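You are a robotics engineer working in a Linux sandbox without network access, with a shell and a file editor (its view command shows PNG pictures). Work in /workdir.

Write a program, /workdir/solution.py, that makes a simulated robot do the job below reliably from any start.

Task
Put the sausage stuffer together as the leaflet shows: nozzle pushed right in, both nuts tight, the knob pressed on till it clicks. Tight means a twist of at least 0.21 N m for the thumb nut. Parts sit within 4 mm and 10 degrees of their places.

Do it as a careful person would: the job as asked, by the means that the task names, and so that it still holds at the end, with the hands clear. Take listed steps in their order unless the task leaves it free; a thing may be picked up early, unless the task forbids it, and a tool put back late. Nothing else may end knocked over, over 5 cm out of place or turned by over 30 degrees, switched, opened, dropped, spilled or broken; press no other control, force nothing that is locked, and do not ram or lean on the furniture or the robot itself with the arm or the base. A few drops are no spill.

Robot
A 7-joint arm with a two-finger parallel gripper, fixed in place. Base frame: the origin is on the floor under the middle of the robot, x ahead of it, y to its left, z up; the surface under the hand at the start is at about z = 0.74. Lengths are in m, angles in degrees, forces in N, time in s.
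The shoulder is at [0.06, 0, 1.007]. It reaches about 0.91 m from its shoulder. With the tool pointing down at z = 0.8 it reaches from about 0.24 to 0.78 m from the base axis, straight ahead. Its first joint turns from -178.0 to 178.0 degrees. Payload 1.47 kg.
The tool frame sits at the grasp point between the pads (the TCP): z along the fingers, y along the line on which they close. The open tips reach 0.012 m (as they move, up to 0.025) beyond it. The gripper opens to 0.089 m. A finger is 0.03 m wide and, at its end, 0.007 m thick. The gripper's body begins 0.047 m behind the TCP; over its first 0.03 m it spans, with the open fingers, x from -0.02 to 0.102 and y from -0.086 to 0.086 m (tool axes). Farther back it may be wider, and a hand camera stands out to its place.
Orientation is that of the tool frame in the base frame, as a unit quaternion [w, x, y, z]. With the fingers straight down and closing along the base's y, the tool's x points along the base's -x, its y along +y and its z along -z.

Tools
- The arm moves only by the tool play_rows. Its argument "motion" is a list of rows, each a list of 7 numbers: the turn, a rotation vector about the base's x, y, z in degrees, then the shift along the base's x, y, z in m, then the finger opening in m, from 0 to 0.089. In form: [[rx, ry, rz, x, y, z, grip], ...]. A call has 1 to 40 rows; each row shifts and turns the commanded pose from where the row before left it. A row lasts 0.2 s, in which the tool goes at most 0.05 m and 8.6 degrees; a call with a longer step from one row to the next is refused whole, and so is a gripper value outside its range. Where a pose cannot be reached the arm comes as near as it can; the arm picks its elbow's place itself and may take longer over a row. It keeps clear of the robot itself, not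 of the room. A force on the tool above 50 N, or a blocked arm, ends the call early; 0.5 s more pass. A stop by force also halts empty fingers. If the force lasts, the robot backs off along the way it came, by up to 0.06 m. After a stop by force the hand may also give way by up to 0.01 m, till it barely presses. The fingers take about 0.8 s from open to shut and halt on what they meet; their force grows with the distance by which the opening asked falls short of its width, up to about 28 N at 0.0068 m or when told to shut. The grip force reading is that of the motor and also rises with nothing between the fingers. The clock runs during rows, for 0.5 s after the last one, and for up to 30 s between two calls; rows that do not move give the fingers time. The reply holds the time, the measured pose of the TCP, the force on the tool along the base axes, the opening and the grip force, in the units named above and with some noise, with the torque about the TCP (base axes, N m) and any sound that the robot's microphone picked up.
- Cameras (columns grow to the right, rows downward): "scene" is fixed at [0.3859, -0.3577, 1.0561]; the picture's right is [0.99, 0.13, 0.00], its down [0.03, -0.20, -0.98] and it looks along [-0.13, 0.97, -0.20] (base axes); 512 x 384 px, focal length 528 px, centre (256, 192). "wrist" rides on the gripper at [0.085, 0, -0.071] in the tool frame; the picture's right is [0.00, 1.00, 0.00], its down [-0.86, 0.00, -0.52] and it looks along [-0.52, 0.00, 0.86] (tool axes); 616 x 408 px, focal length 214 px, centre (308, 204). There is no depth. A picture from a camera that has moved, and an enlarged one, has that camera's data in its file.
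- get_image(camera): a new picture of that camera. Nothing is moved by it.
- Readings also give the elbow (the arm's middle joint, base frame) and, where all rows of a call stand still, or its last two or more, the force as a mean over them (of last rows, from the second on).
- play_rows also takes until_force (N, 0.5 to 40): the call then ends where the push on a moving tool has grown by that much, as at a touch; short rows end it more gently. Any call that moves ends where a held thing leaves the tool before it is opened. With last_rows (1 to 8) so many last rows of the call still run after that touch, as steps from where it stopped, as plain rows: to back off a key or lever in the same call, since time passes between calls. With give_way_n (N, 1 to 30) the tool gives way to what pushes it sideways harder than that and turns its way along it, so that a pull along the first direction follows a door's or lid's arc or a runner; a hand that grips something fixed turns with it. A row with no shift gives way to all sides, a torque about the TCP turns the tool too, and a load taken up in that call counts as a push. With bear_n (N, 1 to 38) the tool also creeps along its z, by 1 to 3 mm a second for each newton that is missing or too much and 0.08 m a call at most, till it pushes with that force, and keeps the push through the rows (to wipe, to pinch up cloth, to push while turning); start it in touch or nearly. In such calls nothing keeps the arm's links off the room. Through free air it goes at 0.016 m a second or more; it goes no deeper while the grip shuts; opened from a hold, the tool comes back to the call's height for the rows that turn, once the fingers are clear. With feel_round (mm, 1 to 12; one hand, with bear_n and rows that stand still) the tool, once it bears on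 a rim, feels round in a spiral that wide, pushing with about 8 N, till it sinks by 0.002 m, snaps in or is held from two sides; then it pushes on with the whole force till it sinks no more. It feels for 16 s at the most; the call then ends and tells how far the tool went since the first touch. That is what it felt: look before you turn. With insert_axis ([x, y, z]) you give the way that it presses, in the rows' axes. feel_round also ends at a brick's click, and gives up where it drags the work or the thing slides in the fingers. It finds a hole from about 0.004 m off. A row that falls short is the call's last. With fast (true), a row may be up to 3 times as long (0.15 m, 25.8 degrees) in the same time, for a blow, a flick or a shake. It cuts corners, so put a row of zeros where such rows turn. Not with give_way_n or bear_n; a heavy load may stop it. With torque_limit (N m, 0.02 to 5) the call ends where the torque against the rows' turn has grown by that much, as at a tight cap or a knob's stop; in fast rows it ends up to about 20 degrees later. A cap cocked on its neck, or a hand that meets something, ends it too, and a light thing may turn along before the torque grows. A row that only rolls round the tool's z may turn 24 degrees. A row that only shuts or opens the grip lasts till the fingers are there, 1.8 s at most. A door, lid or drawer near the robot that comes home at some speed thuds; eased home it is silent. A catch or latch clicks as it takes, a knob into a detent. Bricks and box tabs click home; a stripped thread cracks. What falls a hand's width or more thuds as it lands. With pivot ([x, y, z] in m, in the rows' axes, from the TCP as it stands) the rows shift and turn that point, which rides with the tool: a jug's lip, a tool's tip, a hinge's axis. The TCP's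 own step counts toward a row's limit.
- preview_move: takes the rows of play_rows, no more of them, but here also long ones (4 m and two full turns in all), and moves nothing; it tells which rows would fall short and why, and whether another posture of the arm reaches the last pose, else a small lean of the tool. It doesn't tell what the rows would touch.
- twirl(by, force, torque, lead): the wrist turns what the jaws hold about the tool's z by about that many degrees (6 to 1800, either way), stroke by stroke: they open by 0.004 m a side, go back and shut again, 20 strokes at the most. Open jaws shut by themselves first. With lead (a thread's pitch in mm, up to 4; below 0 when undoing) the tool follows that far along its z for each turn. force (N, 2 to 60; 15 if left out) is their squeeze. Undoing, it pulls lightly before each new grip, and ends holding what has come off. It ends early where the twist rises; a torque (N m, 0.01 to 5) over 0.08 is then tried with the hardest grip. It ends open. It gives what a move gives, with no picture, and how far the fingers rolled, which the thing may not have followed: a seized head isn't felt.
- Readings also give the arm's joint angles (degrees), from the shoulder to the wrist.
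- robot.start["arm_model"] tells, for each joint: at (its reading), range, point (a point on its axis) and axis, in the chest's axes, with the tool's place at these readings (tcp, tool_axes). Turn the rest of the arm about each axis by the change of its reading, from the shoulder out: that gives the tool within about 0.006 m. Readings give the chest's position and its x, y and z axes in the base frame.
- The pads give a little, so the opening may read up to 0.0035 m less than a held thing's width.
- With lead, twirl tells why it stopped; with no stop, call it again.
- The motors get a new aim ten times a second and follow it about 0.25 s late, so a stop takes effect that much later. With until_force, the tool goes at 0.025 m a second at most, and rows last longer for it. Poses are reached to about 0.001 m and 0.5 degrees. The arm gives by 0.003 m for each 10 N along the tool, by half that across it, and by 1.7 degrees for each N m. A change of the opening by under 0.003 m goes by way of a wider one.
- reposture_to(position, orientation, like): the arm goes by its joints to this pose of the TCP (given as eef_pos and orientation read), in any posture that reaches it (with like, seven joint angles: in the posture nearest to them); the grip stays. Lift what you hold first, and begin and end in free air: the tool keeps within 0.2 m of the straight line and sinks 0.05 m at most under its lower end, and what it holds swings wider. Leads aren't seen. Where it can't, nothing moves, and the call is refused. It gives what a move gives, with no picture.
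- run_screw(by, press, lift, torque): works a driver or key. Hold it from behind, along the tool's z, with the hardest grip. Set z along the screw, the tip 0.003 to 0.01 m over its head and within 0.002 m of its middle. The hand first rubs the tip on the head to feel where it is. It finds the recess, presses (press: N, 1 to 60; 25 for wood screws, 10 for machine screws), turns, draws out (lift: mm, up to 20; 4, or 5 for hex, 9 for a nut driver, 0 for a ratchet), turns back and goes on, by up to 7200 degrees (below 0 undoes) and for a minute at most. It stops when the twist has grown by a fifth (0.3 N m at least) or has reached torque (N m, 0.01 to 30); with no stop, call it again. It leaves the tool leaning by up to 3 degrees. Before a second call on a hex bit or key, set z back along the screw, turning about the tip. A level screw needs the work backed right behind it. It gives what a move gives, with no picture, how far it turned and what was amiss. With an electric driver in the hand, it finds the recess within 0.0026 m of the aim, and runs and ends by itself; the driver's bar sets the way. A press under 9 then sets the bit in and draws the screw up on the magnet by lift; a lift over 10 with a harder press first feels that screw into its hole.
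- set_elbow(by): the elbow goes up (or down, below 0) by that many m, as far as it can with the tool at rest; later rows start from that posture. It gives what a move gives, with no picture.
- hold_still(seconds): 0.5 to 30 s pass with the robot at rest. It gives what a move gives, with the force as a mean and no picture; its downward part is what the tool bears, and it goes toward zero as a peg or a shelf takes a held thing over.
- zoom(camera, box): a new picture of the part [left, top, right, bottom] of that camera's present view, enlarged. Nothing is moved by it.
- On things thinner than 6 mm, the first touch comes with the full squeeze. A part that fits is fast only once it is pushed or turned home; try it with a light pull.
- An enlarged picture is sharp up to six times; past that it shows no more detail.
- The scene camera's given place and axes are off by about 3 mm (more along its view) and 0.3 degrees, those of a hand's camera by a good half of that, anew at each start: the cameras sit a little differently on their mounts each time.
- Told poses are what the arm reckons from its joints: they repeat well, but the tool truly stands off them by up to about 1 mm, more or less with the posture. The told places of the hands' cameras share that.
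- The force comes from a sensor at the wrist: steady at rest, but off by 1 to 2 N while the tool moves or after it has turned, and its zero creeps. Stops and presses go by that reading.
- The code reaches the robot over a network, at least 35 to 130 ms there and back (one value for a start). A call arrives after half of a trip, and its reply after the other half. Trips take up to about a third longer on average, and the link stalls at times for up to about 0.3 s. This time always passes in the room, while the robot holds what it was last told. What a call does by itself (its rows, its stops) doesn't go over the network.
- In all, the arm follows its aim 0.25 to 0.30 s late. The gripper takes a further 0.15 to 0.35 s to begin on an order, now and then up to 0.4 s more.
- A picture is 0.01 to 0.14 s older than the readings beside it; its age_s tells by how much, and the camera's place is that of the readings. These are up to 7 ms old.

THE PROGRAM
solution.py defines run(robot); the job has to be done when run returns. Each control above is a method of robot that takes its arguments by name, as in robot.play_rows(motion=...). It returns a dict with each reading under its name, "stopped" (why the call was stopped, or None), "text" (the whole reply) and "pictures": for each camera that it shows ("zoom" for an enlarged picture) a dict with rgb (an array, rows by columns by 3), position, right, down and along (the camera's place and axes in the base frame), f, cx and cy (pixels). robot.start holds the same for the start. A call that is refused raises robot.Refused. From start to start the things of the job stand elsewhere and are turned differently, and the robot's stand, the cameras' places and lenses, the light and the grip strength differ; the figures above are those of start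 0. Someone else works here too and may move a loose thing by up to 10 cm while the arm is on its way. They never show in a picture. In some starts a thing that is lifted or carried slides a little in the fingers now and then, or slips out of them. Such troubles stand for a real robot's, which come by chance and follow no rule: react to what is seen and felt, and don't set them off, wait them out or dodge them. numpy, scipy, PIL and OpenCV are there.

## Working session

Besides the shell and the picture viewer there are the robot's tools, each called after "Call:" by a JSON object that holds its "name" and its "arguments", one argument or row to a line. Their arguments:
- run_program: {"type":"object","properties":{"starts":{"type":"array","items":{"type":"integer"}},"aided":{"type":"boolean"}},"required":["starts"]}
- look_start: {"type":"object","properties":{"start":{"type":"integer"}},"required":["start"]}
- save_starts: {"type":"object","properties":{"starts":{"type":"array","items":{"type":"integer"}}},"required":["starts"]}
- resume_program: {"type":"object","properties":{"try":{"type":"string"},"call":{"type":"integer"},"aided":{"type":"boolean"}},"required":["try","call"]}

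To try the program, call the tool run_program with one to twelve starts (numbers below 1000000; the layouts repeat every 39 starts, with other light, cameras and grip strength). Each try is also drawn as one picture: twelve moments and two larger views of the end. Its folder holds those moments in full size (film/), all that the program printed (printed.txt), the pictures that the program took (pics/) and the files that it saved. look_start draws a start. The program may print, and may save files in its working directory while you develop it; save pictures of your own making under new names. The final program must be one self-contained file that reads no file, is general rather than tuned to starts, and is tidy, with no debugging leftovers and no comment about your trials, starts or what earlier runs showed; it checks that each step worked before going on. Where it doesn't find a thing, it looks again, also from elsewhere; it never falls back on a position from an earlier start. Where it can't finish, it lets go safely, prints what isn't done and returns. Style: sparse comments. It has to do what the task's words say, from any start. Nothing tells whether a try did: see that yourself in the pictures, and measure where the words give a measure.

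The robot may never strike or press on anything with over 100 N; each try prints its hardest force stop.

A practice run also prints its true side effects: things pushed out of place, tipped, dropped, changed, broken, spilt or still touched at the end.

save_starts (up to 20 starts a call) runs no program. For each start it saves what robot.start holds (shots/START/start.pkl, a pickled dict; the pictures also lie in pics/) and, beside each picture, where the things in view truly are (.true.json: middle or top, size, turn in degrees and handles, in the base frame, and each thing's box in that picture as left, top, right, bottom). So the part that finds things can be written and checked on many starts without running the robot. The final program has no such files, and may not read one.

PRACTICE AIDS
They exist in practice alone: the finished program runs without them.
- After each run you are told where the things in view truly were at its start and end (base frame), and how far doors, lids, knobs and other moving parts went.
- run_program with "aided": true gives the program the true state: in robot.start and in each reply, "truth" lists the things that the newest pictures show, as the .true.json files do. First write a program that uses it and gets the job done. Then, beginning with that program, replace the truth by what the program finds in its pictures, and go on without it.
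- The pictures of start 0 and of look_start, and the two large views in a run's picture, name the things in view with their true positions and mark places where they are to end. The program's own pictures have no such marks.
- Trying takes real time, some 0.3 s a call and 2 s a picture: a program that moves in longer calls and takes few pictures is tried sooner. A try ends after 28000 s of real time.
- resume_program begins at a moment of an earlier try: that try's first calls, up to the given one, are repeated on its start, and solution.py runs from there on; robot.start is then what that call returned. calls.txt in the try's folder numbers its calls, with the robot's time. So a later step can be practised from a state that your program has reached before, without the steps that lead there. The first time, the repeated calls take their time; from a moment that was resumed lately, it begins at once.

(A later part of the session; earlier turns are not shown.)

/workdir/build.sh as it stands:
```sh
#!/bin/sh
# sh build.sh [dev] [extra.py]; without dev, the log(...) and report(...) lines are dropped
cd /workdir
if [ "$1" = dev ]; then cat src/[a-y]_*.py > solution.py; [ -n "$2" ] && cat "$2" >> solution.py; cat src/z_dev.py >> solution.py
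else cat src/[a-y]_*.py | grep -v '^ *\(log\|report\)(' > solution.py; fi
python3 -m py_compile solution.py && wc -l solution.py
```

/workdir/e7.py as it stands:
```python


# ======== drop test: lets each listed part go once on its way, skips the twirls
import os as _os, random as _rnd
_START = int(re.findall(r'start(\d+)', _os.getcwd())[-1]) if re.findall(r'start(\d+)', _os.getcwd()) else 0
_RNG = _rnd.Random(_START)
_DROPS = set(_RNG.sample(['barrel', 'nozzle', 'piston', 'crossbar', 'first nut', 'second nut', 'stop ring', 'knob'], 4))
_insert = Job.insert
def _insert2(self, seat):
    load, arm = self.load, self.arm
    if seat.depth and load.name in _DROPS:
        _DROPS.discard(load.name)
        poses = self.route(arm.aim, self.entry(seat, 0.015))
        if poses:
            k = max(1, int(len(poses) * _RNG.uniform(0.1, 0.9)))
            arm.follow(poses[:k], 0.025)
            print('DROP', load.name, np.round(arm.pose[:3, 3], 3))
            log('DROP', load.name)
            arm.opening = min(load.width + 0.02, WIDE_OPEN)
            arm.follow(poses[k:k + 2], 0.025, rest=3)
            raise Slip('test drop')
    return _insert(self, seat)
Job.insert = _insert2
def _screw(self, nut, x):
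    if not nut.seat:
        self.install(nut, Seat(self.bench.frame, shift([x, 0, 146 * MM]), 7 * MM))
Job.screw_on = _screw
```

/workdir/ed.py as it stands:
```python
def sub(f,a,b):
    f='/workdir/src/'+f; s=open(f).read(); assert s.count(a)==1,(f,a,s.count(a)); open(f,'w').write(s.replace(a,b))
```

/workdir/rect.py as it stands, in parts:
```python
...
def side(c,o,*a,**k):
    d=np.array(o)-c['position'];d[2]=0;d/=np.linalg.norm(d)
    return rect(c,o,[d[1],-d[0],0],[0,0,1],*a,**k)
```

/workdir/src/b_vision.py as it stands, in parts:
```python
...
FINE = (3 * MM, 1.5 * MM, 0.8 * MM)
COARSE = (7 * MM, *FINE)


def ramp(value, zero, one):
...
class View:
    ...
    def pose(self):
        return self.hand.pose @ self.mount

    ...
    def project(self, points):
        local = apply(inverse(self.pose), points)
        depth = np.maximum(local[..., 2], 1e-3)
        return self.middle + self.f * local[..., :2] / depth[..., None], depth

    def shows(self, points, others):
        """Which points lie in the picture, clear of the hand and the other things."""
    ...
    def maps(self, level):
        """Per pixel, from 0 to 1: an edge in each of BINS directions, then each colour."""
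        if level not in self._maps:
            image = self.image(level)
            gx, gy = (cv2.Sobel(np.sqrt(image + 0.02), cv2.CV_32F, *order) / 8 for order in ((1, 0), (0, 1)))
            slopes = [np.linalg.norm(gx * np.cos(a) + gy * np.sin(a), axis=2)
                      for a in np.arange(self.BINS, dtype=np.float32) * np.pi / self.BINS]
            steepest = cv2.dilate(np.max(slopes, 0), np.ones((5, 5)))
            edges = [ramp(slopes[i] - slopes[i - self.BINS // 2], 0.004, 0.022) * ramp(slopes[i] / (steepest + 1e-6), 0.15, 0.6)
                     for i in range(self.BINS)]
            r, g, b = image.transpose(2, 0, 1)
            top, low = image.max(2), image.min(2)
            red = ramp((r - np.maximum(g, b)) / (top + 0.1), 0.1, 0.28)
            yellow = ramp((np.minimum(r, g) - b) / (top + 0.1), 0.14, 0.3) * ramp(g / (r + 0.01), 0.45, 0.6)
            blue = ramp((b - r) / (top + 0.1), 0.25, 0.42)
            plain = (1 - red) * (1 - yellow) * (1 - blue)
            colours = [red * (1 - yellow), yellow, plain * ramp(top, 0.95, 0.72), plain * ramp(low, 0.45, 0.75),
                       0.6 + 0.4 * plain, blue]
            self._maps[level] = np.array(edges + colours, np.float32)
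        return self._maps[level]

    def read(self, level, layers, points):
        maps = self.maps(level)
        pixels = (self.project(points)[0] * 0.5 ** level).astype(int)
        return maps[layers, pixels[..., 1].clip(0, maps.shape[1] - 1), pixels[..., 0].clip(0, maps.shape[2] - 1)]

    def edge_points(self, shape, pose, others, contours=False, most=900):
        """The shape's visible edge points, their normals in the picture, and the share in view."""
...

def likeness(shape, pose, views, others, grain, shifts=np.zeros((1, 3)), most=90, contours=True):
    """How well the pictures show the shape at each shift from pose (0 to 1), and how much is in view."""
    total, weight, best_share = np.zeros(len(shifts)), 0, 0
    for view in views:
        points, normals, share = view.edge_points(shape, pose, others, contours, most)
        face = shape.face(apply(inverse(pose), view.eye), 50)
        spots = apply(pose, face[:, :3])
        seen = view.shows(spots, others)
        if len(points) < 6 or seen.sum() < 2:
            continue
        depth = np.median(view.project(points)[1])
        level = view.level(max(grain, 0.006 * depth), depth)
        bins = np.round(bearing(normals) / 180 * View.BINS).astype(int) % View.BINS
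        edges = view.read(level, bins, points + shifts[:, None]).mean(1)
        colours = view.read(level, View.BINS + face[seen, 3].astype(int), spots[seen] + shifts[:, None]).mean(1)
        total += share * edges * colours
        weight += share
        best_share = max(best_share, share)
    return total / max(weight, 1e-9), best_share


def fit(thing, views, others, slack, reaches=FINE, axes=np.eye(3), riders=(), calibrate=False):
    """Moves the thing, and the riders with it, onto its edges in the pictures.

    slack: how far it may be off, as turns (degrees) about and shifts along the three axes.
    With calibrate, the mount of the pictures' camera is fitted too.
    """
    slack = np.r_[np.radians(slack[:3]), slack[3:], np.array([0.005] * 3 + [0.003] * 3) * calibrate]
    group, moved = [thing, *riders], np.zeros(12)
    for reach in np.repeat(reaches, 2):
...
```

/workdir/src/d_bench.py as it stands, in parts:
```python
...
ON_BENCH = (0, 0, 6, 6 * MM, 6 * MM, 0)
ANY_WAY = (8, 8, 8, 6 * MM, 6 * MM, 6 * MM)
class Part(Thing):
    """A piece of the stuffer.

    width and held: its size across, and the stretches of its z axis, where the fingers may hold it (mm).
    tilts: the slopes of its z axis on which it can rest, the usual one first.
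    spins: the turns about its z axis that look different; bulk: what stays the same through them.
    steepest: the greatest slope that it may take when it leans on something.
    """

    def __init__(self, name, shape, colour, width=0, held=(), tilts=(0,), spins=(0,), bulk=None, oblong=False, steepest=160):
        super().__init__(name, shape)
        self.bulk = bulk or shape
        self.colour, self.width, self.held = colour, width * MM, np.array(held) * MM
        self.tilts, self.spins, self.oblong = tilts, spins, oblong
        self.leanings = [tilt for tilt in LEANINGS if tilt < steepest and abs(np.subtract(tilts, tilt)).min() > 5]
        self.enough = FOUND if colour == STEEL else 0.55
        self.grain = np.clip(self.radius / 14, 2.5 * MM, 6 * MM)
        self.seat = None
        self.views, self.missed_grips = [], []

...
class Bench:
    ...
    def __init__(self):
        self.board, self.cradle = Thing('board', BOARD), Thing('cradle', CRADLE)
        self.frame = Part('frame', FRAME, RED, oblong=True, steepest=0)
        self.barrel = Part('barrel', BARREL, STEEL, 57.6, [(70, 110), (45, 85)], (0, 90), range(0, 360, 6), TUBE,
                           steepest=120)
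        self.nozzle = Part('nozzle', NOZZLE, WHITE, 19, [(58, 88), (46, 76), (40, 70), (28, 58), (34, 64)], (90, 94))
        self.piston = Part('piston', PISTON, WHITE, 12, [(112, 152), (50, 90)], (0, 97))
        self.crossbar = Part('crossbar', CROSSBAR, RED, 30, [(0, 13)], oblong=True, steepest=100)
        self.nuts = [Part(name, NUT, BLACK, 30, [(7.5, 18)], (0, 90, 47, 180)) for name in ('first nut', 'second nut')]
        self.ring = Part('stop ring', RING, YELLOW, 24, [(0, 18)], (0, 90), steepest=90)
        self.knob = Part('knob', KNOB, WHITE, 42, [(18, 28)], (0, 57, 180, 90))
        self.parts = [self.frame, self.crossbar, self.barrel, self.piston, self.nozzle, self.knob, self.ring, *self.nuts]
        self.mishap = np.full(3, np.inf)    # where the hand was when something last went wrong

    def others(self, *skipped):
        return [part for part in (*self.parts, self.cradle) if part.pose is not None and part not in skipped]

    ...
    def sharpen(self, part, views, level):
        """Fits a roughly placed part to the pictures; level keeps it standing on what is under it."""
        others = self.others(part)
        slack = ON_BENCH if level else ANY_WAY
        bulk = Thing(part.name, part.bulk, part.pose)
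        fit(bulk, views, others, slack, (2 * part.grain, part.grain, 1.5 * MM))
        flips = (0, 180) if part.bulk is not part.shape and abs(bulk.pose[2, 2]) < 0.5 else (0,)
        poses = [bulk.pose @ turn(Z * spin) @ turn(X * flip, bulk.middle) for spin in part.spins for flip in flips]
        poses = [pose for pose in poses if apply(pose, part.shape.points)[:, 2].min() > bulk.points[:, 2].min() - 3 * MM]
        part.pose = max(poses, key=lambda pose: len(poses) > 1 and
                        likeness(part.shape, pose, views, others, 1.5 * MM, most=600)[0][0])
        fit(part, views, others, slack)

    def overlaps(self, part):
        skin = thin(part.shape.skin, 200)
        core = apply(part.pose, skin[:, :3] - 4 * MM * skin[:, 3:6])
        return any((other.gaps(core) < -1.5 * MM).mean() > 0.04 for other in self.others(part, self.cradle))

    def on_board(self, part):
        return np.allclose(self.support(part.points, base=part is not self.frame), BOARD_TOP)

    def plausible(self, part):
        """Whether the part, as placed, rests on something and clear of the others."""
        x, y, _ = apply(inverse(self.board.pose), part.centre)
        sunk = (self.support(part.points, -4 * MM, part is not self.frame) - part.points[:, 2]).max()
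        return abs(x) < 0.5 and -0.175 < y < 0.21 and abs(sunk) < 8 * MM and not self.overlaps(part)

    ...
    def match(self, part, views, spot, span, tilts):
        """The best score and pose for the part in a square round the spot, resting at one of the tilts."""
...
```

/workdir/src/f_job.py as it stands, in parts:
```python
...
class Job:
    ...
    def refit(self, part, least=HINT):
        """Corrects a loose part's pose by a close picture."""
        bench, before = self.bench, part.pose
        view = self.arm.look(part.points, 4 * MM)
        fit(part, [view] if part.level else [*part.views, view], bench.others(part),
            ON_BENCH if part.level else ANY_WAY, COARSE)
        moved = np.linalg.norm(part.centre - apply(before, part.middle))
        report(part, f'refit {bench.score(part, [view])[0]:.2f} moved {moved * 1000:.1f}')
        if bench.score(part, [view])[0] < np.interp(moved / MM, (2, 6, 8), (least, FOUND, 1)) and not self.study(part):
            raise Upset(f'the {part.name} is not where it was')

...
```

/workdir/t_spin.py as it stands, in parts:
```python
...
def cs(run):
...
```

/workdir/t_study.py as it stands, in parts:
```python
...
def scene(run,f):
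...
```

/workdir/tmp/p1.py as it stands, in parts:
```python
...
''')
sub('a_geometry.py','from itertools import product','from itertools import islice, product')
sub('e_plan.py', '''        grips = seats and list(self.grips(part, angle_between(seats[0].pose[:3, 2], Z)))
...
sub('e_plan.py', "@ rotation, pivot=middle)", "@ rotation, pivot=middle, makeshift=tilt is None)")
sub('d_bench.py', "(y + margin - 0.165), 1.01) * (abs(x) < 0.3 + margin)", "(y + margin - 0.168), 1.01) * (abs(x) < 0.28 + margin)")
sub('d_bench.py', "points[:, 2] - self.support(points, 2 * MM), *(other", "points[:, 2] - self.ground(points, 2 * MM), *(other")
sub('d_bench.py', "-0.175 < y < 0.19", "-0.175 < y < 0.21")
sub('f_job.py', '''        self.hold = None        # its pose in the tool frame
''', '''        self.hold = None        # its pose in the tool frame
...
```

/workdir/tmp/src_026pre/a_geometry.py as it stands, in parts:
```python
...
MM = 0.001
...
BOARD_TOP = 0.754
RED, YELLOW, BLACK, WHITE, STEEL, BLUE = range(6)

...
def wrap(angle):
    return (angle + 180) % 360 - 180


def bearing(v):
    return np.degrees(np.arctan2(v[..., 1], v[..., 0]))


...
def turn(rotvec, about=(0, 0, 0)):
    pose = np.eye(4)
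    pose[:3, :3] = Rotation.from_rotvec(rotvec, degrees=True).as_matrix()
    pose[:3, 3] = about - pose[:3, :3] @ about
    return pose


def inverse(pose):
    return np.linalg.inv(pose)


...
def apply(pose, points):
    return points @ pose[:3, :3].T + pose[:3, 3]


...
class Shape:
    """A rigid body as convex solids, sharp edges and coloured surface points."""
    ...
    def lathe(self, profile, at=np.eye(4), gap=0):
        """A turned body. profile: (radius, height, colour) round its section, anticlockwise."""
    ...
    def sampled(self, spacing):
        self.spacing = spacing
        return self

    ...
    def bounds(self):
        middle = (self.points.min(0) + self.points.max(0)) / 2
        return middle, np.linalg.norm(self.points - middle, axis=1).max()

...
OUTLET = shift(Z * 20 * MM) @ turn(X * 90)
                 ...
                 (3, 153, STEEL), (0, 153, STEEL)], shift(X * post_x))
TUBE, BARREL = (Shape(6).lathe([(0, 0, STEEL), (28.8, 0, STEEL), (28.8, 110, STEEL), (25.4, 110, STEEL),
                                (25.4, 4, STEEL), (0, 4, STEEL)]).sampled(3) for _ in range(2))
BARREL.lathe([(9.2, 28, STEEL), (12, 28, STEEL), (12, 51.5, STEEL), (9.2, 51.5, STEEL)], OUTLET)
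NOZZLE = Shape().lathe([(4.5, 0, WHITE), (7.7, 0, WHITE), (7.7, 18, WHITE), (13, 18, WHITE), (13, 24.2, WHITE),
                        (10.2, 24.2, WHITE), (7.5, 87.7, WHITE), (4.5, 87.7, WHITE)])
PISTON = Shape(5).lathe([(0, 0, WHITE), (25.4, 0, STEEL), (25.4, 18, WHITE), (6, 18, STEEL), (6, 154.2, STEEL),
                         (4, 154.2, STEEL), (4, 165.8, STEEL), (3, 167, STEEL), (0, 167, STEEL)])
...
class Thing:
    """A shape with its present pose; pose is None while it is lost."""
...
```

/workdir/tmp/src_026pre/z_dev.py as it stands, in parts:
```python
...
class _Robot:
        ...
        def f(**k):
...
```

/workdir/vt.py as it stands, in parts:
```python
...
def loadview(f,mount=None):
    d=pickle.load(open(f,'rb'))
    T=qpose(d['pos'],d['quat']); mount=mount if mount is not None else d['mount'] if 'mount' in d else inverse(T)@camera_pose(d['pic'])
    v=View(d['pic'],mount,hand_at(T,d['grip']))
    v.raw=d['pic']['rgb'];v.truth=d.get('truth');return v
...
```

View /workdir/tmp/a.png

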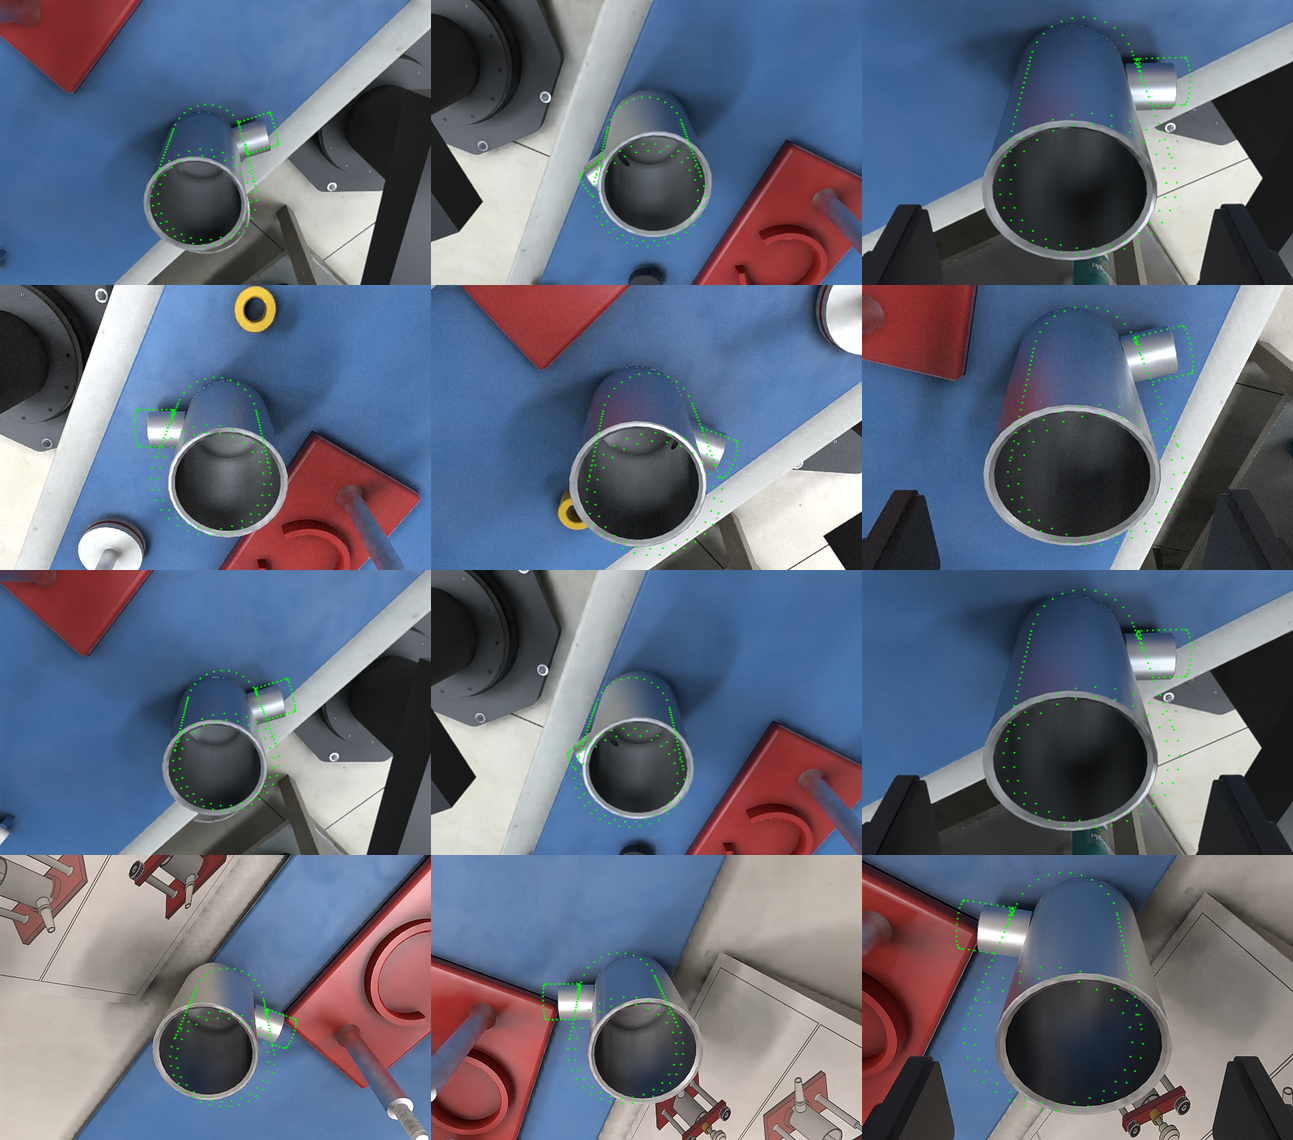

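```bash
cd /workdir && export OMP_NUM_THREADS=1; grep -n "spins\|bulk" src/*.py | cut -c1-140; cat > /tmp/e.py <<'E'
from ed import sub
sub('a_geometry.py','RED, YELLOW, BLACK, WHITE, STEEL, BLUE = range(6)','RED, YELLOW, BLACK, WHITE, STEEL, GREY, BLUE = range(7)')
sub('a_geometry.py','''TUBE, BARREL = (Shape(6).lathe([(0, 0, STEEL), (28.8, 0, STEEL), (28.8, 110, STEEL), (25.4, 110, STEEL),
                                (25.4, 4, STEEL), (0, 4, STEEL)]).sampled(3) for _ in range(2))
BARREL.lathe([(9.2, 28, STEEL), (12, 28, STEEL), (12, 51.5, STEEL), (9.2, 51.5, STEEL)], OUTLET)
''','''TUBE, BARREL = (Shape(6).lathe([(0, 0, STEEL), (28.8, 0, STEEL), (28.8, 110, STEEL), (25.4, 110, STEEL),
                                (25.4, 4, STEEL), (0, 4, STEEL)]).sampled(3) for _ in range(2))
SPOUT = Shape(2)
for body in (BARREL, SPOUT):
    body.lathe([(9.2, 28, GREY), (12, 28, GREY), (12, 51.5, GREY), (9.2, 51.5, GREY)], OUTLET)
''')
sub('b_vision.py','''0.6 + 0.4 * plain, blue]''','''0.6 + 0.4 * plain, plain, blue]''')
s=open('src/b_vision.py').read()
a=s.index('def likeness('); b=s.index('def fit(')
s=s[:a].rstrip('\n')+'''

    def evidence(self, shape, pose, others, grain, shifts=UNSHIFTED, most=200, contours=True):
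        """How well the shape's edges and colours show at each shift from pose, and the share in view."""
        points, normals, share = self.edge_points(shape, pose, others, contours, most)
        face = shape.face(apply(inverse(pose), self.eye), max(50, most // 2))
        spots = apply(pose, face[:, :3])
        seen = self.shows(spots, others)
        if len(points) < 6 or seen.sum() < 2:
            return np.zeros(len(shifts)), np.zeros(len(shifts)), 0
        level = self.level(grain, np.median(self.project(points)[1]))
        bins = np.round(bearing(normals) / 180 * self.BINS).astype(int) % self.BINS
        edges = self.read(level, bins, points + shifts[:, None])
        colours = self.read(level, self.BINS + face[seen, 3].astype(int), spots[seen] + shifts[:, None])
        return edges.mean(1), colours.mean(1), share


def likeness(shape, pose, views, others, grain, shifts=UNSHIFTED, most=90, contours=True):
    """How well the pictures show the shape at each shift from pose (0 to 1), and how much is in view."""
    total, shares = np.zeros(len(shifts)), [1e-9]
    for view in views:
        distance = view.project(apply(pose, shape.bounds[0]))[1]
        edges, colours, share = view.evidence(shape, pose, others, max(grain, 0.006 * distance), shifts, most, contours)
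        total += share * edges * colours
        shares.append(share)
    return total / sum(shares), max(shares)


'''+s[b:]
s=s.replace('''COARSE = (7 * MM, *FINE)
''','''COARSE = (7 * MM, *FINE)
UNSHIFTED = np.zeros((1, 3))
''')
open('src/b_vision.py','w').write(s)
sub('d_bench.py','''        bulk = Thing(part.name, part.bulk, part.pose)
        fit(bulk, views, others, slack, (2 * part.grain, part.grain, 1.5 * MM))
        flips = (0, 180) if part.bulk is not part.shape and abs(bulk.pose[2, 2]) < 0.5 else (0,)
        poses = [bulk.pose @ turn(Z * spin) @ turn(X * flip, bulk.middle) for spin in part.spins for flip in flips]
        poses = [pose for pose in poses if apply(pose, part.shape.points)[:, 2].min() > bulk.points[:, 2].min() - 3 * MM]
        part.pose = max(poses, key=lambda pose: len(poses) > 1 and
                        likeness(part.shape, pose, views, others, 1.5 * MM, most=600)[0][0])
        fit(part, views, others, slack)
''','''        bulk = Thing(part.name, part.bulk, part.pose)
        fit(bulk, views, others, slack, (2 * part.grain, part.grain, *FINE))
        part.pose = bulk.pose
        if part is self.barrel:
            self.find_spout(views, range(0, 360, 4), (0, 180) if abs(part.pose[2, 2]) < 0.5 else (0,))
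            fit(part, views, others, slack, FINE[1:])

    def find_spout(self, views, spins, flips=(0,)):
        """Turns the barrel about its axis, or end for end, to where the pictures show its spout."""
        tube = Thing('tube', TUBE, self.barrel.pose)
        hiders, floor = [tube, *self.others(self.barrel)], tube.points[:, 2].min() - 3 * MM

        def merit(pose):
            if apply(pose, SPOUT.points)[:, 2].min() < floor:
                return -1
            found = [view.evidence(SPOUT, pose, hiders, 0.7 * MM) for view in views]
            total = sum(share * edges[0] * colours[0] ** 2 for edges, colours, share in found)
            return total / max(sum(share for *_, share in found), 0.6)

        self.barrel.pose = max((tube.pose @ turn(Z * spin) @ turn(X * flip, tube.middle)
                                for spin, flip in product(spins, flips)), key=merit)
''')
sub('d_bench.py','''    spins: the turns about its z axis that look different; bulk: what stays the same through them.
''','''    bulk: its shape without what stands out to one side.
''')
sub('d_bench.py','tilts=(0,), spins=(0,), bulk=None,','tilts=(0,), bulk=None,')
sub('d_bench.py','self.tilts, self.spins, self.oblong = tilts, spins, oblong','self.tilts, self.oblong = tilts, oblong')
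sub('d_bench.py','''(0, 90), range(0, 360, 6), TUBE,
                           steepest=120)''','''(0, 90), TUBE, steepest=120)''')
sub('f_job.py','''        fit(part, [view] if part.level else [*part.views, view], bench.others(part),
            ON_BENCH if part.level else ANY_WAY, COARSE)
''','''        views, slack = ([view], ON_BENCH) if part.level else ([*part.views, view], ANY_WAY)
        fit(part, views, bench.others(part), slack, COARSE)
        if part is bench.barrel:
            bench.find_spout([*part.views, view], range(-20, 21, 2))
            fit(part, views, bench.others(part), slack, FINE[1:])
''')
E
PYTHONPATH=.:$PYTHONPATH python3 /tmp/e.py; cat > t_spin4.py <<'E'
from t_spin import *
def one(c):
    run,fs,yaw,old=c; b,tr=scene(run,fs[-1]); vs=[loadview(f) for f in fs]; p=b.barrel; t=tr['stuffer barrel']; t0=time.time()
    sc,p.pose=b.match(p,vs[:2],np.array(t['centre']),10*p.grain,(0,90)); dt=time.time()-t0
    if len(vs)==3:
        fit(p,vs[2:],b.others(p),ON_BENCH,COARSE); b.find_spout(vs,range(-20,21,2)); fit(p,vs[2:],b.others(p),ON_BENCH,FINE[1:])
    return '%d:%.0f(%.2f %.0fs)'%(len(vs),wrap(bearing(p.pose[:3,0])-yaw),sc,dt)
if __name__=='__main__':
    C=[c for r in sorted(glob.glob('runs/02[25]_*')) for c in cs(r)]
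    with mp.Pool(2) as pool: print(' '.join(pool.map(one,C)))
E
sed -i '/^SPOUT=/d' t_spin.py; time python3 t_spin4.py
```

```text
src/d_bench.py:17:    spins: the turns about its z axis that look different; bulk: what stays the same through them.
src/d_bench.py:21:    def __init__(self, name, shape, colour, width=0, held=(), tilts=(0,), spins=(0,), bulk=None, oblong=False, steepest=16
src/d_bench.py:23:        self.bulk = bulk or shape
src/d_bench.py:25:        self.tilts, self.spins, self.oblong = tilts, spins, oblong
src/d_bench.py:156:        bulk = Thing(part.name, part.bulk, part.pose)
src/d_bench.py:157:        fit(bulk, views, others, slack, (2 * part.grain, part.grain, 1.5 * MM))
src/d_bench.py:158:        flips = (0, 180) if part.bulk is not part.shape and abs(bulk.pose[2, 2]) < 0.5 else (0,)
src/d_bench.py:159:        poses = [bulk.pose @ turn(Z * spin) @ turn(X * flip, bulk.middle) for spin in part.spins for flip in flips]
src/d_bench.py:160:        poses = [pose for pose in poses if apply(pose, part.shape.points)[:, 2].min() > bulk.points[:, 2].min() - 3 * MM]
src/d_bench.py:214:                pose = shift(spot) @ rotation @ shift(-part.bulk.bounds[0])
src/d_bench.py:215:                edges = apply(pose, part.bulk.edges[:, 0])
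src/d_bench.py:219:                scores, _ = likeness(part.bulk, pose, views, others, part.grain, shifts, 50)
src/e_plan.py:249:        board, middle = self.bench.board, part.bulk.bounds[0]
src/f_job.py:170:        centre = apply(part.pose, part.bulk.bounds[0])
2:0(0.55 2s) 3:0(0.55 2s) 2:-0(0.69 3s) 3:-1(0.69 3s) 2:-1(0.58 3s) 3:-1(0.58 2s) 2:7(0.57 2s) 3:-0(0.57 2s) 2:-0(0.58 2s) 3:-0(0.58 2s) 2:-1(0.64 2s) 3:-0(0.64 2s) 2:-0(0.63 2s) 3:-1(0.63 2s) 2:-0(0.56 2s) 3:-0(0.56 2s) 2:-0(0.61 2s) 3:-0(0.61 2s) 2:0(0.54 2s) 3:1(0.54 2s) 2:1(0.56 2s) 3:1(0.56 2s) 2:-0(0.58 2s) 3:-0(0.58 2s) 2:0(0.54 3s) 3:0(0.54 3s) 2:0(0.65 3s) 3:-0(0.65 3s) 2:0(0.59 2s) 3:0(0.59 2s) 2:0(0.58 2s) 3:0(0.58 2s) 2:-1(0.64 2s) 3:-1(0.64 2s) 2:-0(0.65 2s) 3:-1(0.65 2s) 2:-0(0.57 2s) 3:-0(0.57 2s) 2:-0(0.57 3s) 3:0(0.57 3s) 2:-0(0.61 2s) 3:-1(0.61 2s) 2:-1(0.55 2s) 3:-0(0.55 2s) 2:-0(0.68 2s) 3:-1(0.68 2s) 2:-0(0.65 2s) 3:-0(0.65 2s) 2:-6(0.58 2s) 3:-0(0.58 2s) 2:-7(0.61 3s) 2:0(0.60 2s) 3:1(0.60 2s) 2:-1(0.60 2s) 3:-0(0.60 2s) 2:0(0.54 3s) 2:-0(0.71 3s) 3:0(0.71 3s) 2:0(0.63 2s) 3:-1(0.63 2s)
real	1m14.995s
user	2m21.730s
sys	0m0.790s
```

```bash
cd /workdir && sh build.sh dev e7.py
```

```text
1906 solution.py
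```

Call:
{"name": "run_program", "arguments": {
  "starts": [41,42,43,46,48,49,50,51,53,54],
  "aided": true
}}

```text
start 41: the program ran to its end; ended at 900 s after 374 calls; force stops 0; side effects: none; picture: runs/026_start41/film.png
truly, at the start (base frame, m): stuffer barrel middle [0.364, 0.25, 0.809], turned -61.0 degrees; stuffer nozzle middle [0.436, 0.46, 0.771], turned -90.0 degrees; stuffer piston middle [0.341, 0.121, 0.837], turned 174.0 degrees; stuffer crossbar middle [0.53, 0.016, 0.76], turned 154.0 degrees; stop ring middle [0.354, 0.326, 0.763], turned -158.0 degrees; thumb nut middle [0.403, 0.066, 0.763], turned -151.0 degrees; thumb nut middle [0.311, -0.009, 0.763], turned 57.0 degrees; palm knob middle [0.348, -0.118, 0.771], turned -175.0 degrees; stuffer frame middle [0.48, 0.19, 0.83], turned -90.0 degrees; long blue board middle [0.45, 0.19, 0.756], turned -90.0 degrees
truly, at the end (base frame, m): stuffer barrel middle [0.468, 0.189, 0.823], turned -90.0 degrees; stuffer nozzle middle [0.403, 0.189, 0.784], turned 75.0 degrees; stuffer piston middle [0.48, 0.189, 0.856], turned -115.0 degrees; stuffer crossbar middle [0.479, 0.19, 0.885], turned -90.0 degrees; stop ring middle [0.48, 0.189, 0.901], turned 108.0 degrees; thumb nut middle [0.479, 0.254, 0.908], turned 138.0 degrees; thumb nut middle [0.48, 0.126, 0.908], turned 72.0 degrees; palm knob middle [0.48, 0.189, 0.943], turned -131.0 degrees; stuffer frame middle [0.48, 0.19, 0.83], turned -90.0 degrees; long blue board middle [0.45, 0.19, 0.756], turned -90.0 degrees; sausage stuffer leaflet middle [0.722, 0.19, 0.873], turned -90.0 degrees
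DROP nozzle [0.382 0.24  0.84 ]
trying again: test drop
DROP piston [0.551 0.002 0.921]
trying again: test drop
trying again: the fingers met something on the way to the piston
DROP second nut [0.512 0.234 0.959]
trying again: test drop
DROP stop ring [0.443 0.335 0.913]
trying again: test drop
The stuffer is put together.

start 42: the program ran to its end; ended at 925 s after 362 calls; force stops 0; side effects: none; picture: runs/026_start42/film.png
truly, at the start (base frame, m): stuffer barrel middle [0.258, 0.671, 0.809], turned 76.0 degrees; stuffer nozzle middle [0.16, 0.739, 0.771], turned -45.0 degrees; stuffer piston middle [0.595, 0.26, 0.837], turned -133.0 degrees; stuffer crossbar middle [0.584, 0.447, 0.76], turned -154.0 degrees; stop ring middle [0.398, 0.367, 0.763], turned -92.0 degrees; thumb nut middle [0.404, 0.287, 0.754], turned 119.0 degrees; thumb nut middle [0.508, 0.359, 0.763], turned 121.0 degrees; palm knob middle [0.488, 0.231, 0.771], turned -67.0 degrees; long blue board middle [0.361, 0.559, 0.756], turned -45.0 degrees; stuffer frame middle [0.382, 0.58, 0.83], turned -45.0 degrees
truly, at the end (base frame, m): stuffer barrel middle [0.374, 0.572, 0.823], turned -44.0 degrees; stuffer nozzle middle [0.329, 0.525, 0.785], turned -46.0 degrees; stuffer piston middle [0.383, 0.58, 0.856], turned -104.0 degrees; stuffer crossbar middle [0.382, 0.579, 0.885], turned -45.0 degrees; stop ring middle [0.383, 0.58, 0.901], turned -122.0 degrees; thumb nut middle [0.336, 0.625, 0.908], turned -120.0 degrees; thumb nut middle [0.427, 0.534, 0.908], turned 137.0 degrees; palm knob middle [0.382, 0.58, 0.943], turned -56.0 degrees; stuffer frame middle [0.382, 0.58, 0.83], turned -45.0 degrees; long blue board middle [0.361, 0.559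, 0.756], turned -45.0 degrees; sausage stuffer leaflet middle [0.551, 0.749, 0.873], turned -45.0 degrees
trying again: the barrel is not where it was
DROP barrel [0.228 0.615 0.884]
trying again: test drop
DROP nozzle [0.184 0.703 0.827]
trying again: test drop
DROP piston [0.644 0.308 0.921]
trying again: test drop
DROP second nut [0.508 0.551 0.95 ]
trying again: test drop
The stuffer is put together.

start 43: the program ran to its end; ended at 589 s after 122 calls; force stops 0; side effects: none; picture: runs/026_start43/film.png
truly, at the start (base frame, m): stuffer barrel middle [0.275, 0.678, 0.809], turned -20.0 degrees; stuffer nozzle middle [0.124, 0.704, 0.771], turned -45.0 degrees; stuffer piston middle [0.219, 0.503, 0.837], turned -100.0 degrees; stuffer crossbar middle [0.569, 0.262, 0.76], turned -10.0 degrees; stop ring middle [0.322, 0.412, 0.763], turned -102.0 degrees; thumb nut middle [0.36, 0.325, 0.763], turned 81.0 degrees; thumb nut middle [0.431, 0.34, 0.763], turned 31.0 degrees; palm knob middle [0.447, 0.24, 0.771], turned 28.0 degrees; stuffer frame middle [0.346, 0.544, 0.83], turned -45.0 degrees; long blue board middle [0.325, 0.523, 0.756], turned -45.0 degrees; sausage stuffer leaflet middle [0.516, 0.714, 0.873], turned -45.0 degrees
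truly, at the end (base frame, m): stuffer barrel middle [0.335, 0.531, 0.827], turned -42.0 degrees; stuffer nozzle middle [0.125, 0.704, 0.771], turned -45.0 degrees; stuffer piston middle [0.219, 0.503, 0.837], turned -100.0 degrees; stuffer crossbar middle [0.569, 0.262, 0.76], turned -10.0 degrees; stop ring middle [0.322, 0.412, 0.763], turned -102.0 degrees; thumb nut middle [0.36, 0.325, 0.763], turned 81.0 degrees; thumb nut middle [0.431, 0.34, 0.763], turned 31.0 degrees; palm knob middle [0.447, 0.24, 0.771], turned 28.0 degrees; stuffer frame middle [0.346, 0.544, 0.83], turned -45.0 degrees; sausage stuffer leaflet middle [0.516, 0.714, 0.873], turned -45.0 degrees; long blue board middle [0.325, 0.523, 0.756], turned -45.0 degrees
DROP barrel [0.37  0.57  0.943]
trying again: the barrel is not to be seen in its place
Stopped: not to be seen: barrel. Not done: barrel in the frame, nozzle pushed in, piston in the barrel, crossbar on the posts, first nut tight, second nut tight, stop ring on the rod, knob clicked on

start 46: the program ran to its end; ended at 938 s after 373 calls; force stops 0; side effects: none; picture: runs/026_start46/film.png
truly, at the start (base frame, m): stuffer barrel middle [0.137, 0.397, 0.809], turned 17.0 degrees; stuffer nozzle middle [0.054, 0.634, 0.771], turned -45.0 degrees; stuffer piston middle [0.258, 0.258, 0.837], turned 113.0 degrees; stuffer crossbar middle [0.513, 0.18, 0.76], turned 35.0 degrees; stop ring middle [0.293, 0.614, 0.763], turned 37.0 degrees; thumb nut middle [0.26, 0.358, 0.763], turned -123.0 degrees; thumb nut middle [0.325, 0.218, 0.763], turned 72.0 degrees; palm knob middle [0.358, 0.151, 0.771], turned -106.0 degrees; stuffer frame middle [0.276, 0.474, 0.83], turned -45.0 degrees; long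 blue board middle [0.255, 0.453, 0.756], turned -45.0 degrees
truly, at the end (base frame, m): stuffer barrel middle [0.268, 0.466, 0.823], turned -46.0 degrees; stuffer nozzle middle [0.221, 0.421, 0.784], turned 119.0 degrees; stuffer piston middle [0.276, 0.474, 0.856], turned 128.0 degrees; stuffer crossbar middle [0.464, 0.327, 0.769], turned 41.0 degrees; stop ring middle [0.293, 0.614, 0.763], turned 37.0 degrees; thumb nut middle [0.26, 0.358, 0.763], turned -123.0 degrees; thumb nut middle [0.325, 0.218, 0.763], turned 72.0 degrees; palm knob middle [0.358, 0.151, 0.771], turned -106.0 degrees; stuffer frame middle [0.276, 0.474, 0.83], turned -45.0 degrees; sausage stuffer leaflet middle [0.478, 0.623, 0.873], turned -47.0 degrees; long blue board middle [0.255, 0.453, 0.756], turned -45.0 degrees
DROP barrel [0.22  0.418 0.898]
trying again: test drop
DROP nozzle [0.174 0.446 0.841]
trying again: test drop
DROP crossbar [0.43  0.404 0.876]
trying again: test drop
trying again: the part slipped out of the fingers
trying again: the crossbar could not be taken where it lay
trying again: the crossbar could not be taken where it lay
trying again: the crossbar could not be taken where it lay
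trying again: the crossbar could not be taken where it lay
trying again: the crossbar could not be taken where it lay
trying again: the crossbar could not be taken where it lay
Stopped: a step went wrong too often. Not done: crossbar on the posts, first nut tight, second nut tight, stop ring on the rod, knob clicked on

start 48: the program ran to its end; ended at 717 s after 260 calls; force stops 0; side effects: stuffer nut0 on the floor; picture: runs/026_start48/film.png
truly, at the start (base frame, m): stuffer barrel middle [0.24, 0.572, 0.809], turned -20.0 degrees; stuffer nozzle middle [0.089, 0.598, 0.771], turned -45.0 degrees; stuffer piston middle [0.206, 0.308, 0.837], turned -148.0 degrees; stuffer crossbar middle [0.474, 0.332, 0.76], turned 76.0 degrees; stop ring middle [0.245, 0.35, 0.763], turned 147.0 degrees; thumb nut middle [0.26, 0.247, 0.763], turned 176.0 degrees; thumb nut middle [0.359, 0.226, 0.763], turned -3.0 degrees; palm knob middle [0.411, 0.093, 0.771], turned -50.0 degrees
truly, at the end (base frame, m): stuffer barrel middle [0.303, 0.431, 0.823], turned -45.0 degrees; stuffer nozzle middle [0.258, 0.384, 0.785], turned 132.0 degrees; stuffer piston middle [0.311, 0.439, 0.856], turned -148.0 degrees; stuffer crossbar middle [0.311, 0.439, 0.885], turned 135.0 degrees; stop ring middle [0.162, 0.416, 0.763], turned 82.0 degrees; thumb nut middle [0.359, 0.226, 0.763], turned -3.0 degrees; palm knob middle [0.411, 0.093, 0.771], turned -50.0 degrees; sausage stuffer leaflet middle [0.481, 0.608, 0.873], turned -45.0 degrees; stuffer frame middle [0.311, 0.438, 0.83], turned -45.0 degrees; long blue board middle [0.29, 0.417, 0.756], turned -45.0 degrees
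DROP nozzle [0.155 0.511 0.891]
trying again: test drop
DROP first nut [0.35  0.374 0.955]
trying again: the first nut is not to be seen in its place
Stopped: not to be seen: first nut. Not done: first nut tight, second nut tight, stop ring on the rod, knob clicked on

start 49: the program ran to its end; ended at 1367 s after 595 calls; force stops 0; side effects: none; picture: runs/026_start49/film.png
truly, at the start (base frame, m): stuffer barrel middle [0.524, 0.285, 0.809], turned -65.0 degrees; stuffer nozzle middle [0.436, 0.41, 0.771], turned -90.0 degrees; stuffer piston middle [0.463, -0.059, 0.837], turned -82.0 degrees; stuffer crossbar middle [0.315, -0.047, 0.76], turned -80.0 degrees; stop ring middle [0.585, 0.18, 0.763], turned -155.0 degrees; thumb nut middle [0.39, -0.01, 0.763], turned -90.0 degrees; thumb nut middle [0.404, -0.055, 0.763], turned -80.0 degrees; palm knob middle [0.414, -0.147, 0.771], turned -108.0 degrees; stuffer frame middle [0.48, 0.14, 0.83], turned -90.0 degrees; long blue board middle [0.45, 0.14, 0.756], turned -90.0 degrees; sausage stuffer leaflet middle [0.72, 0.127, 0.873], turned -90.0 degrees
truly, at the end (base frame, m): stuffer barrel middle [0.468, 0.141, 0.823], turned -92.0 degrees; stuffer nozzle middle [0.403, 0.143, 0.784], turned -75.0 degrees; stuffer piston middle [0.48, 0.14, 0.856], turned 31.0 degrees; stuffer crossbar middle [0.481, 0.14, 0.885], turned -90.0 degrees; stop ring middle [0.48, 0.14, 0.901], turned 119.0 degrees; thumb nut middle [0.48, 0.204, 0.908], turned -118.0 degrees; thumb nut middle [0.48, 0.076, 0.908], turned -65.0 degrees; palm knob middle [0.48, 0.14, 0.943], turned -92.0 degrees; stuffer frame middle [0.48, 0.14, 0.83], turned -90.0 degrees; long blue board middle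 [0.45, 0.14, 0.756], turned -90.0 degrees; sausage stuffer leaflet middle [0.726, 0.126, 0.873], turned -91.0 degrees
DROP barrel [0.573 0.25  0.883]
trying again: test drop
trying again: the stop ring is not where it was
trying again: the stop ring could not be taken where it lay
DROP nozzle [0.415 0.283 0.826]
trying again: test drop
DROP piston [0.542 0.119 1.037]
trying again: test drop
DROP crossbar [ 0.532 -0.007  0.902]
trying again: test drop
trying again: the part slipped out of the fingers
trying again: the part slipped out of the fingers
trying again: the second nut could not be taken where it lay
trying again: the second nut could not be taken where it lay
trying again: the part slipped out of the fingers
trying again: the part slipped out of the fingers
The stuffer is put together.

start 50: the program ran to its end; ended at 1520 s after 555 calls; force stops 0; side effects: none; picture: runs/026_start50/film.png
truly, at the start (base frame, m): stuffer barrel middle [0.295, 0.167, 0.809], turned -85.0 degrees; stuffer nozzle middle [0.386, 0.36, 0.771], turned -90.0 degrees; stuffer piston middle [0.454, -0.067, 0.837], turned -170.0 degrees; stuffer crossbar middle [0.453, -0.225, 0.76], turned 150.0 degrees; stop ring middle [0.253, 0.028, 0.763], turned 90.0 degrees; thumb nut middle [0.3, -0.092, 0.763], turned 107.0 degrees; thumb nut middle [0.32, -0.161, 0.763], turned 6.0 degrees; palm knob middle [0.298, -0.252, 0.771], turned 30.0 degrees; stuffer frame middle [0.43, 0.09, 0.83], turned -90.0 degrees; long blue board middle [0.4, 0.09, 0.756], turned -90.0 degrees; sausage stuffer leaflet middle [0.68, 0.078, 0.873], turned -91.0 degrees
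truly, at the end (base frame, m): stuffer barrel middle [0.419, 0.09, 0.823], turned -90.0 degrees; stuffer nozzle middle [0.354, 0.09, 0.784], turned -88.0 degrees; stuffer piston middle [0.43, 0.09, 0.856], turned 178.0 degrees; stuffer crossbar middle [0.431, 0.09, 0.885], turned -90.0 degrees; stop ring middle [0.43, 0.091, 0.901], turned 79.0 degrees; thumb nut middle [0.43, 0.027, 0.908], turned 140.0 degrees; thumb nut middle [0.43, 0.155, 0.908], turned 82.0 degrees; palm knob middle [0.441, 0.065, 0.909], turned 86.0 degrees; sausage stuffer leaflet middle [0.68, 0.078, 0.873], turned -91.0 degrees; stuffer frame middle [0.43, 0.091, 0.83], turned -90.0 degrees; long blue board middle [0.4, 0.09, 0.756], turned -90.0 degrees
trying again: the barrel does not sit right
DROP piston [0.495 0.051 1.037]
trying again: test drop
trying again: the part slipped out of the fingers
DROP second nut [ 0.469 -0.164  0.811]
trying again: test drop
DROP stop ring [0.298 0.092 0.901]
trying again: test drop
DROP knob [0.45  0.038 0.983]
trying again: test drop
Stopped: not to be seen: knob. Not done: knob clicked on

start 51: the program ran to its end; ended at 394 s after 101 calls; force stops 0; side effects: none; picture: runs/026_start51/film.png
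truly, at the start (base frame, m): stuffer barrel middle [0.308, -0.003, 0.809], turned -162.0 degrees; stuffer nozzle middle [0.436, 0.31, 0.771], turned -90.0 degrees; stuffer piston middle [0.315, -0.118, 0.837], turned -109.0 degrees; stuffer crossbar middle [0.513, -0.213, 0.76], turned 174.0 degrees; stop ring middle [0.306, 0.219, 0.763], turned 159.0 degrees; thumb nut middle [0.379, -0.13, 0.763], turned -176.0 degrees; thumb nut middle [0.314, -0.185, 0.763], turned 155.0 degrees; palm knob middle [0.353, -0.259, 0.771], turned 116.0 degrees; stuffer frame middle [0.48, 0.04, 0.83], turned -90.0 degrees; long blue board middle [0.45, 0.04, 0.756], turned -90.0 degrees
truly, at the end (base frame, m): stuffer barrel middle [0.511, -0.318, 0.795], turned -43.0 degrees; stuffer nozzle middle [0.436, 0.31, 0.771], turned -90.0 degrees; stuffer piston middle [0.315, -0.118, 0.837], turned -109.0 degrees; stuffer crossbar middle [0.513, -0.213, 0.76], turned 174.0 degrees; stop ring middle [0.306, 0.219, 0.763], turned 159.0 degrees; thumb nut middle [0.379, -0.13, 0.763], turned -176.0 degrees; thumb nut middle [0.314, -0.185, 0.763], turned 155.0 degrees; palm knob middle [0.353, -0.259, 0.771], turned 116.0 degrees
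trying again: the part slipped out of the fingers
trying again: the barrel could not be taken where it lay
Stopped: it found no way there; nothing moved. Not done: barrel in the frame, nozzle pushed in, piston in the barrel, crossbar on the posts, first nut tight, second nut tight, stop ring on the rod, knob clicked on

start 53: the program ran to its end; ended at 701 s after 260 calls; force stops 0; side effects: none; picture: runs/026_start53/film.png
truly, at the start (base frame, m): stuffer barrel middle [0.136, 0.424, 0.809], turned 136.0 degrees; stuffer nozzle middle [0.089, 0.598, 0.771], turned -45.0 degrees; stuffer piston middle [0.23, 0.383, 0.837], turned -19.0 degrees; stuffer crossbar middle [0.456, 0.292, 0.76], turned -74.0 degrees; stop ring middle [0.461, 0.409, 0.763], turned 166.0 degrees; thumb nut middle [0.297, 0.296, 0.763], turned 100.0 degrees; thumb nut middle [0.428, 0.206, 0.763], turned 53.0 degrees; palm knob middle [0.458, 0.141, 0.771], turned -121.0 degrees
truly, at the end (base frame, m): stuffer barrel middle [0.304, 0.43, 0.823], turned -45.0 degrees; stuffer nozzle middle [0.258, 0.383, 0.784], turned -43.0 degrees; stuffer piston middle [0.312, 0.438, 0.856], turned -19.0 degrees; stuffer crossbar middle [0.408, 0.532, 0.746], turned -45.0 degrees; stop ring middle [0.461, 0.409, 0.763], turned 166.0 degrees; thumb nut middle [0.297, 0.296, 0.763], turned 100.0 degrees; thumb nut middle [0.428, 0.206, 0.763], turned 53.0 degrees; palm knob middle [0.458, 0.141, 0.771], turned -121.0 degrees; sausage stuffer leaflet middle [0.5, 0.606, 0.873], turned -46.0 degrees; stuffer frame middle [0.311, 0.438, 0.83], turned -45.0 degrees; long blue board middle [0.29, 0.417, 0.756], turned -45.0 degrees
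DROP crossbar [0.347 0.427 0.986]
trying again: the crossbar is not to be seen in its place
trying again: the crossbar could not be taken where it lay
trying again: the crossbar could not be taken where it lay
trying again: the crossbar could not be taken where it lay
trying again: the crossbar could not be taken where it lay
trying again: the crossbar could not be taken where it lay
trying again: the crossbar could not be taken where it lay
trying again: the crossbar could not be taken where it lay
Stopped: a step went wrong too often. Not done: crossbar on the posts, first nut tight, second nut tight, stop ring on the rod, knob clicked on

start 54: the program ran to its end; ended at 846 s after 373 calls; force stops 0; side effects: none; picture: runs/026_start54/film.png
truly, at the start (base frame, m): stuffer barrel middle [0.181, 0.409, 0.809], turned 5.0 degrees; stuffer nozzle middle [0.124, 0.634, 0.771], turned -45.0 degrees; stuffer piston middle [0.263, 0.325, 0.837], turned 115.0 degrees; stuffer crossbar middle [0.564, 0.267, 0.76], turned -84.0 degrees; stop ring middle [0.288, 0.411, 0.763], turned -16.0 degrees; thumb nut middle [0.31, 0.26, 0.763], turned -140.0 degrees; thumb nut middle [0.383, 0.187, 0.763], turned -59.0 degrees; palm knob middle [0.428, 0.151, 0.771], turned 45.0 degrees; stuffer frame middle [0.346, 0.474, 0.83], turned -45.0 degrees; long blue board middle [0.325, 0.453, 0.756], turned -45.0 degrees
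truly, at the end (base frame, m): stuffer barrel middle [0.338, 0.465, 0.823], turned -46.0 degrees; stuffer nozzle middle [0.291, 0.419, 0.784], turned -44.0 degrees; stuffer piston middle [0.347, 0.474, 0.856], turned 82.0 degrees; stuffer crossbar middle [0.347, 0.473, 0.885], turned -45.0 degrees; stop ring middle [0.347, 0.474, 0.901], turned -122.0 degrees; thumb nut middle [0.301, 0.519, 0.908], turned -124.0 degrees; thumb nut middle [0.392, 0.428, 0.908], turned -33.0 degrees; palm knob middle [0.347, 0.474, 0.943], turned 91.0 degrees; stuffer frame middle [0.346, 0.473, 0.83], turned -45.0 degrees; long blue board middle [0.325, 0.453, 0.756], turned -45.0 degrees; sausage stuffer leaflet middle [0.516, 0.643, 0.873], turned -45.0 degrees
DROP piston [0.48  0.428 0.938]
trying again: test drop
DROP crossbar [0.382 0.461 0.984]
trying again: the crossbar is not to be seen in its place
trying again: the crossbar could not be taken where it lay
DROP first nut [0.491 0.291 0.833]
trying again: test drop
DROP knob [0.601 0.32  0.811]
trying again: test drop
The stuffer is put together.
```

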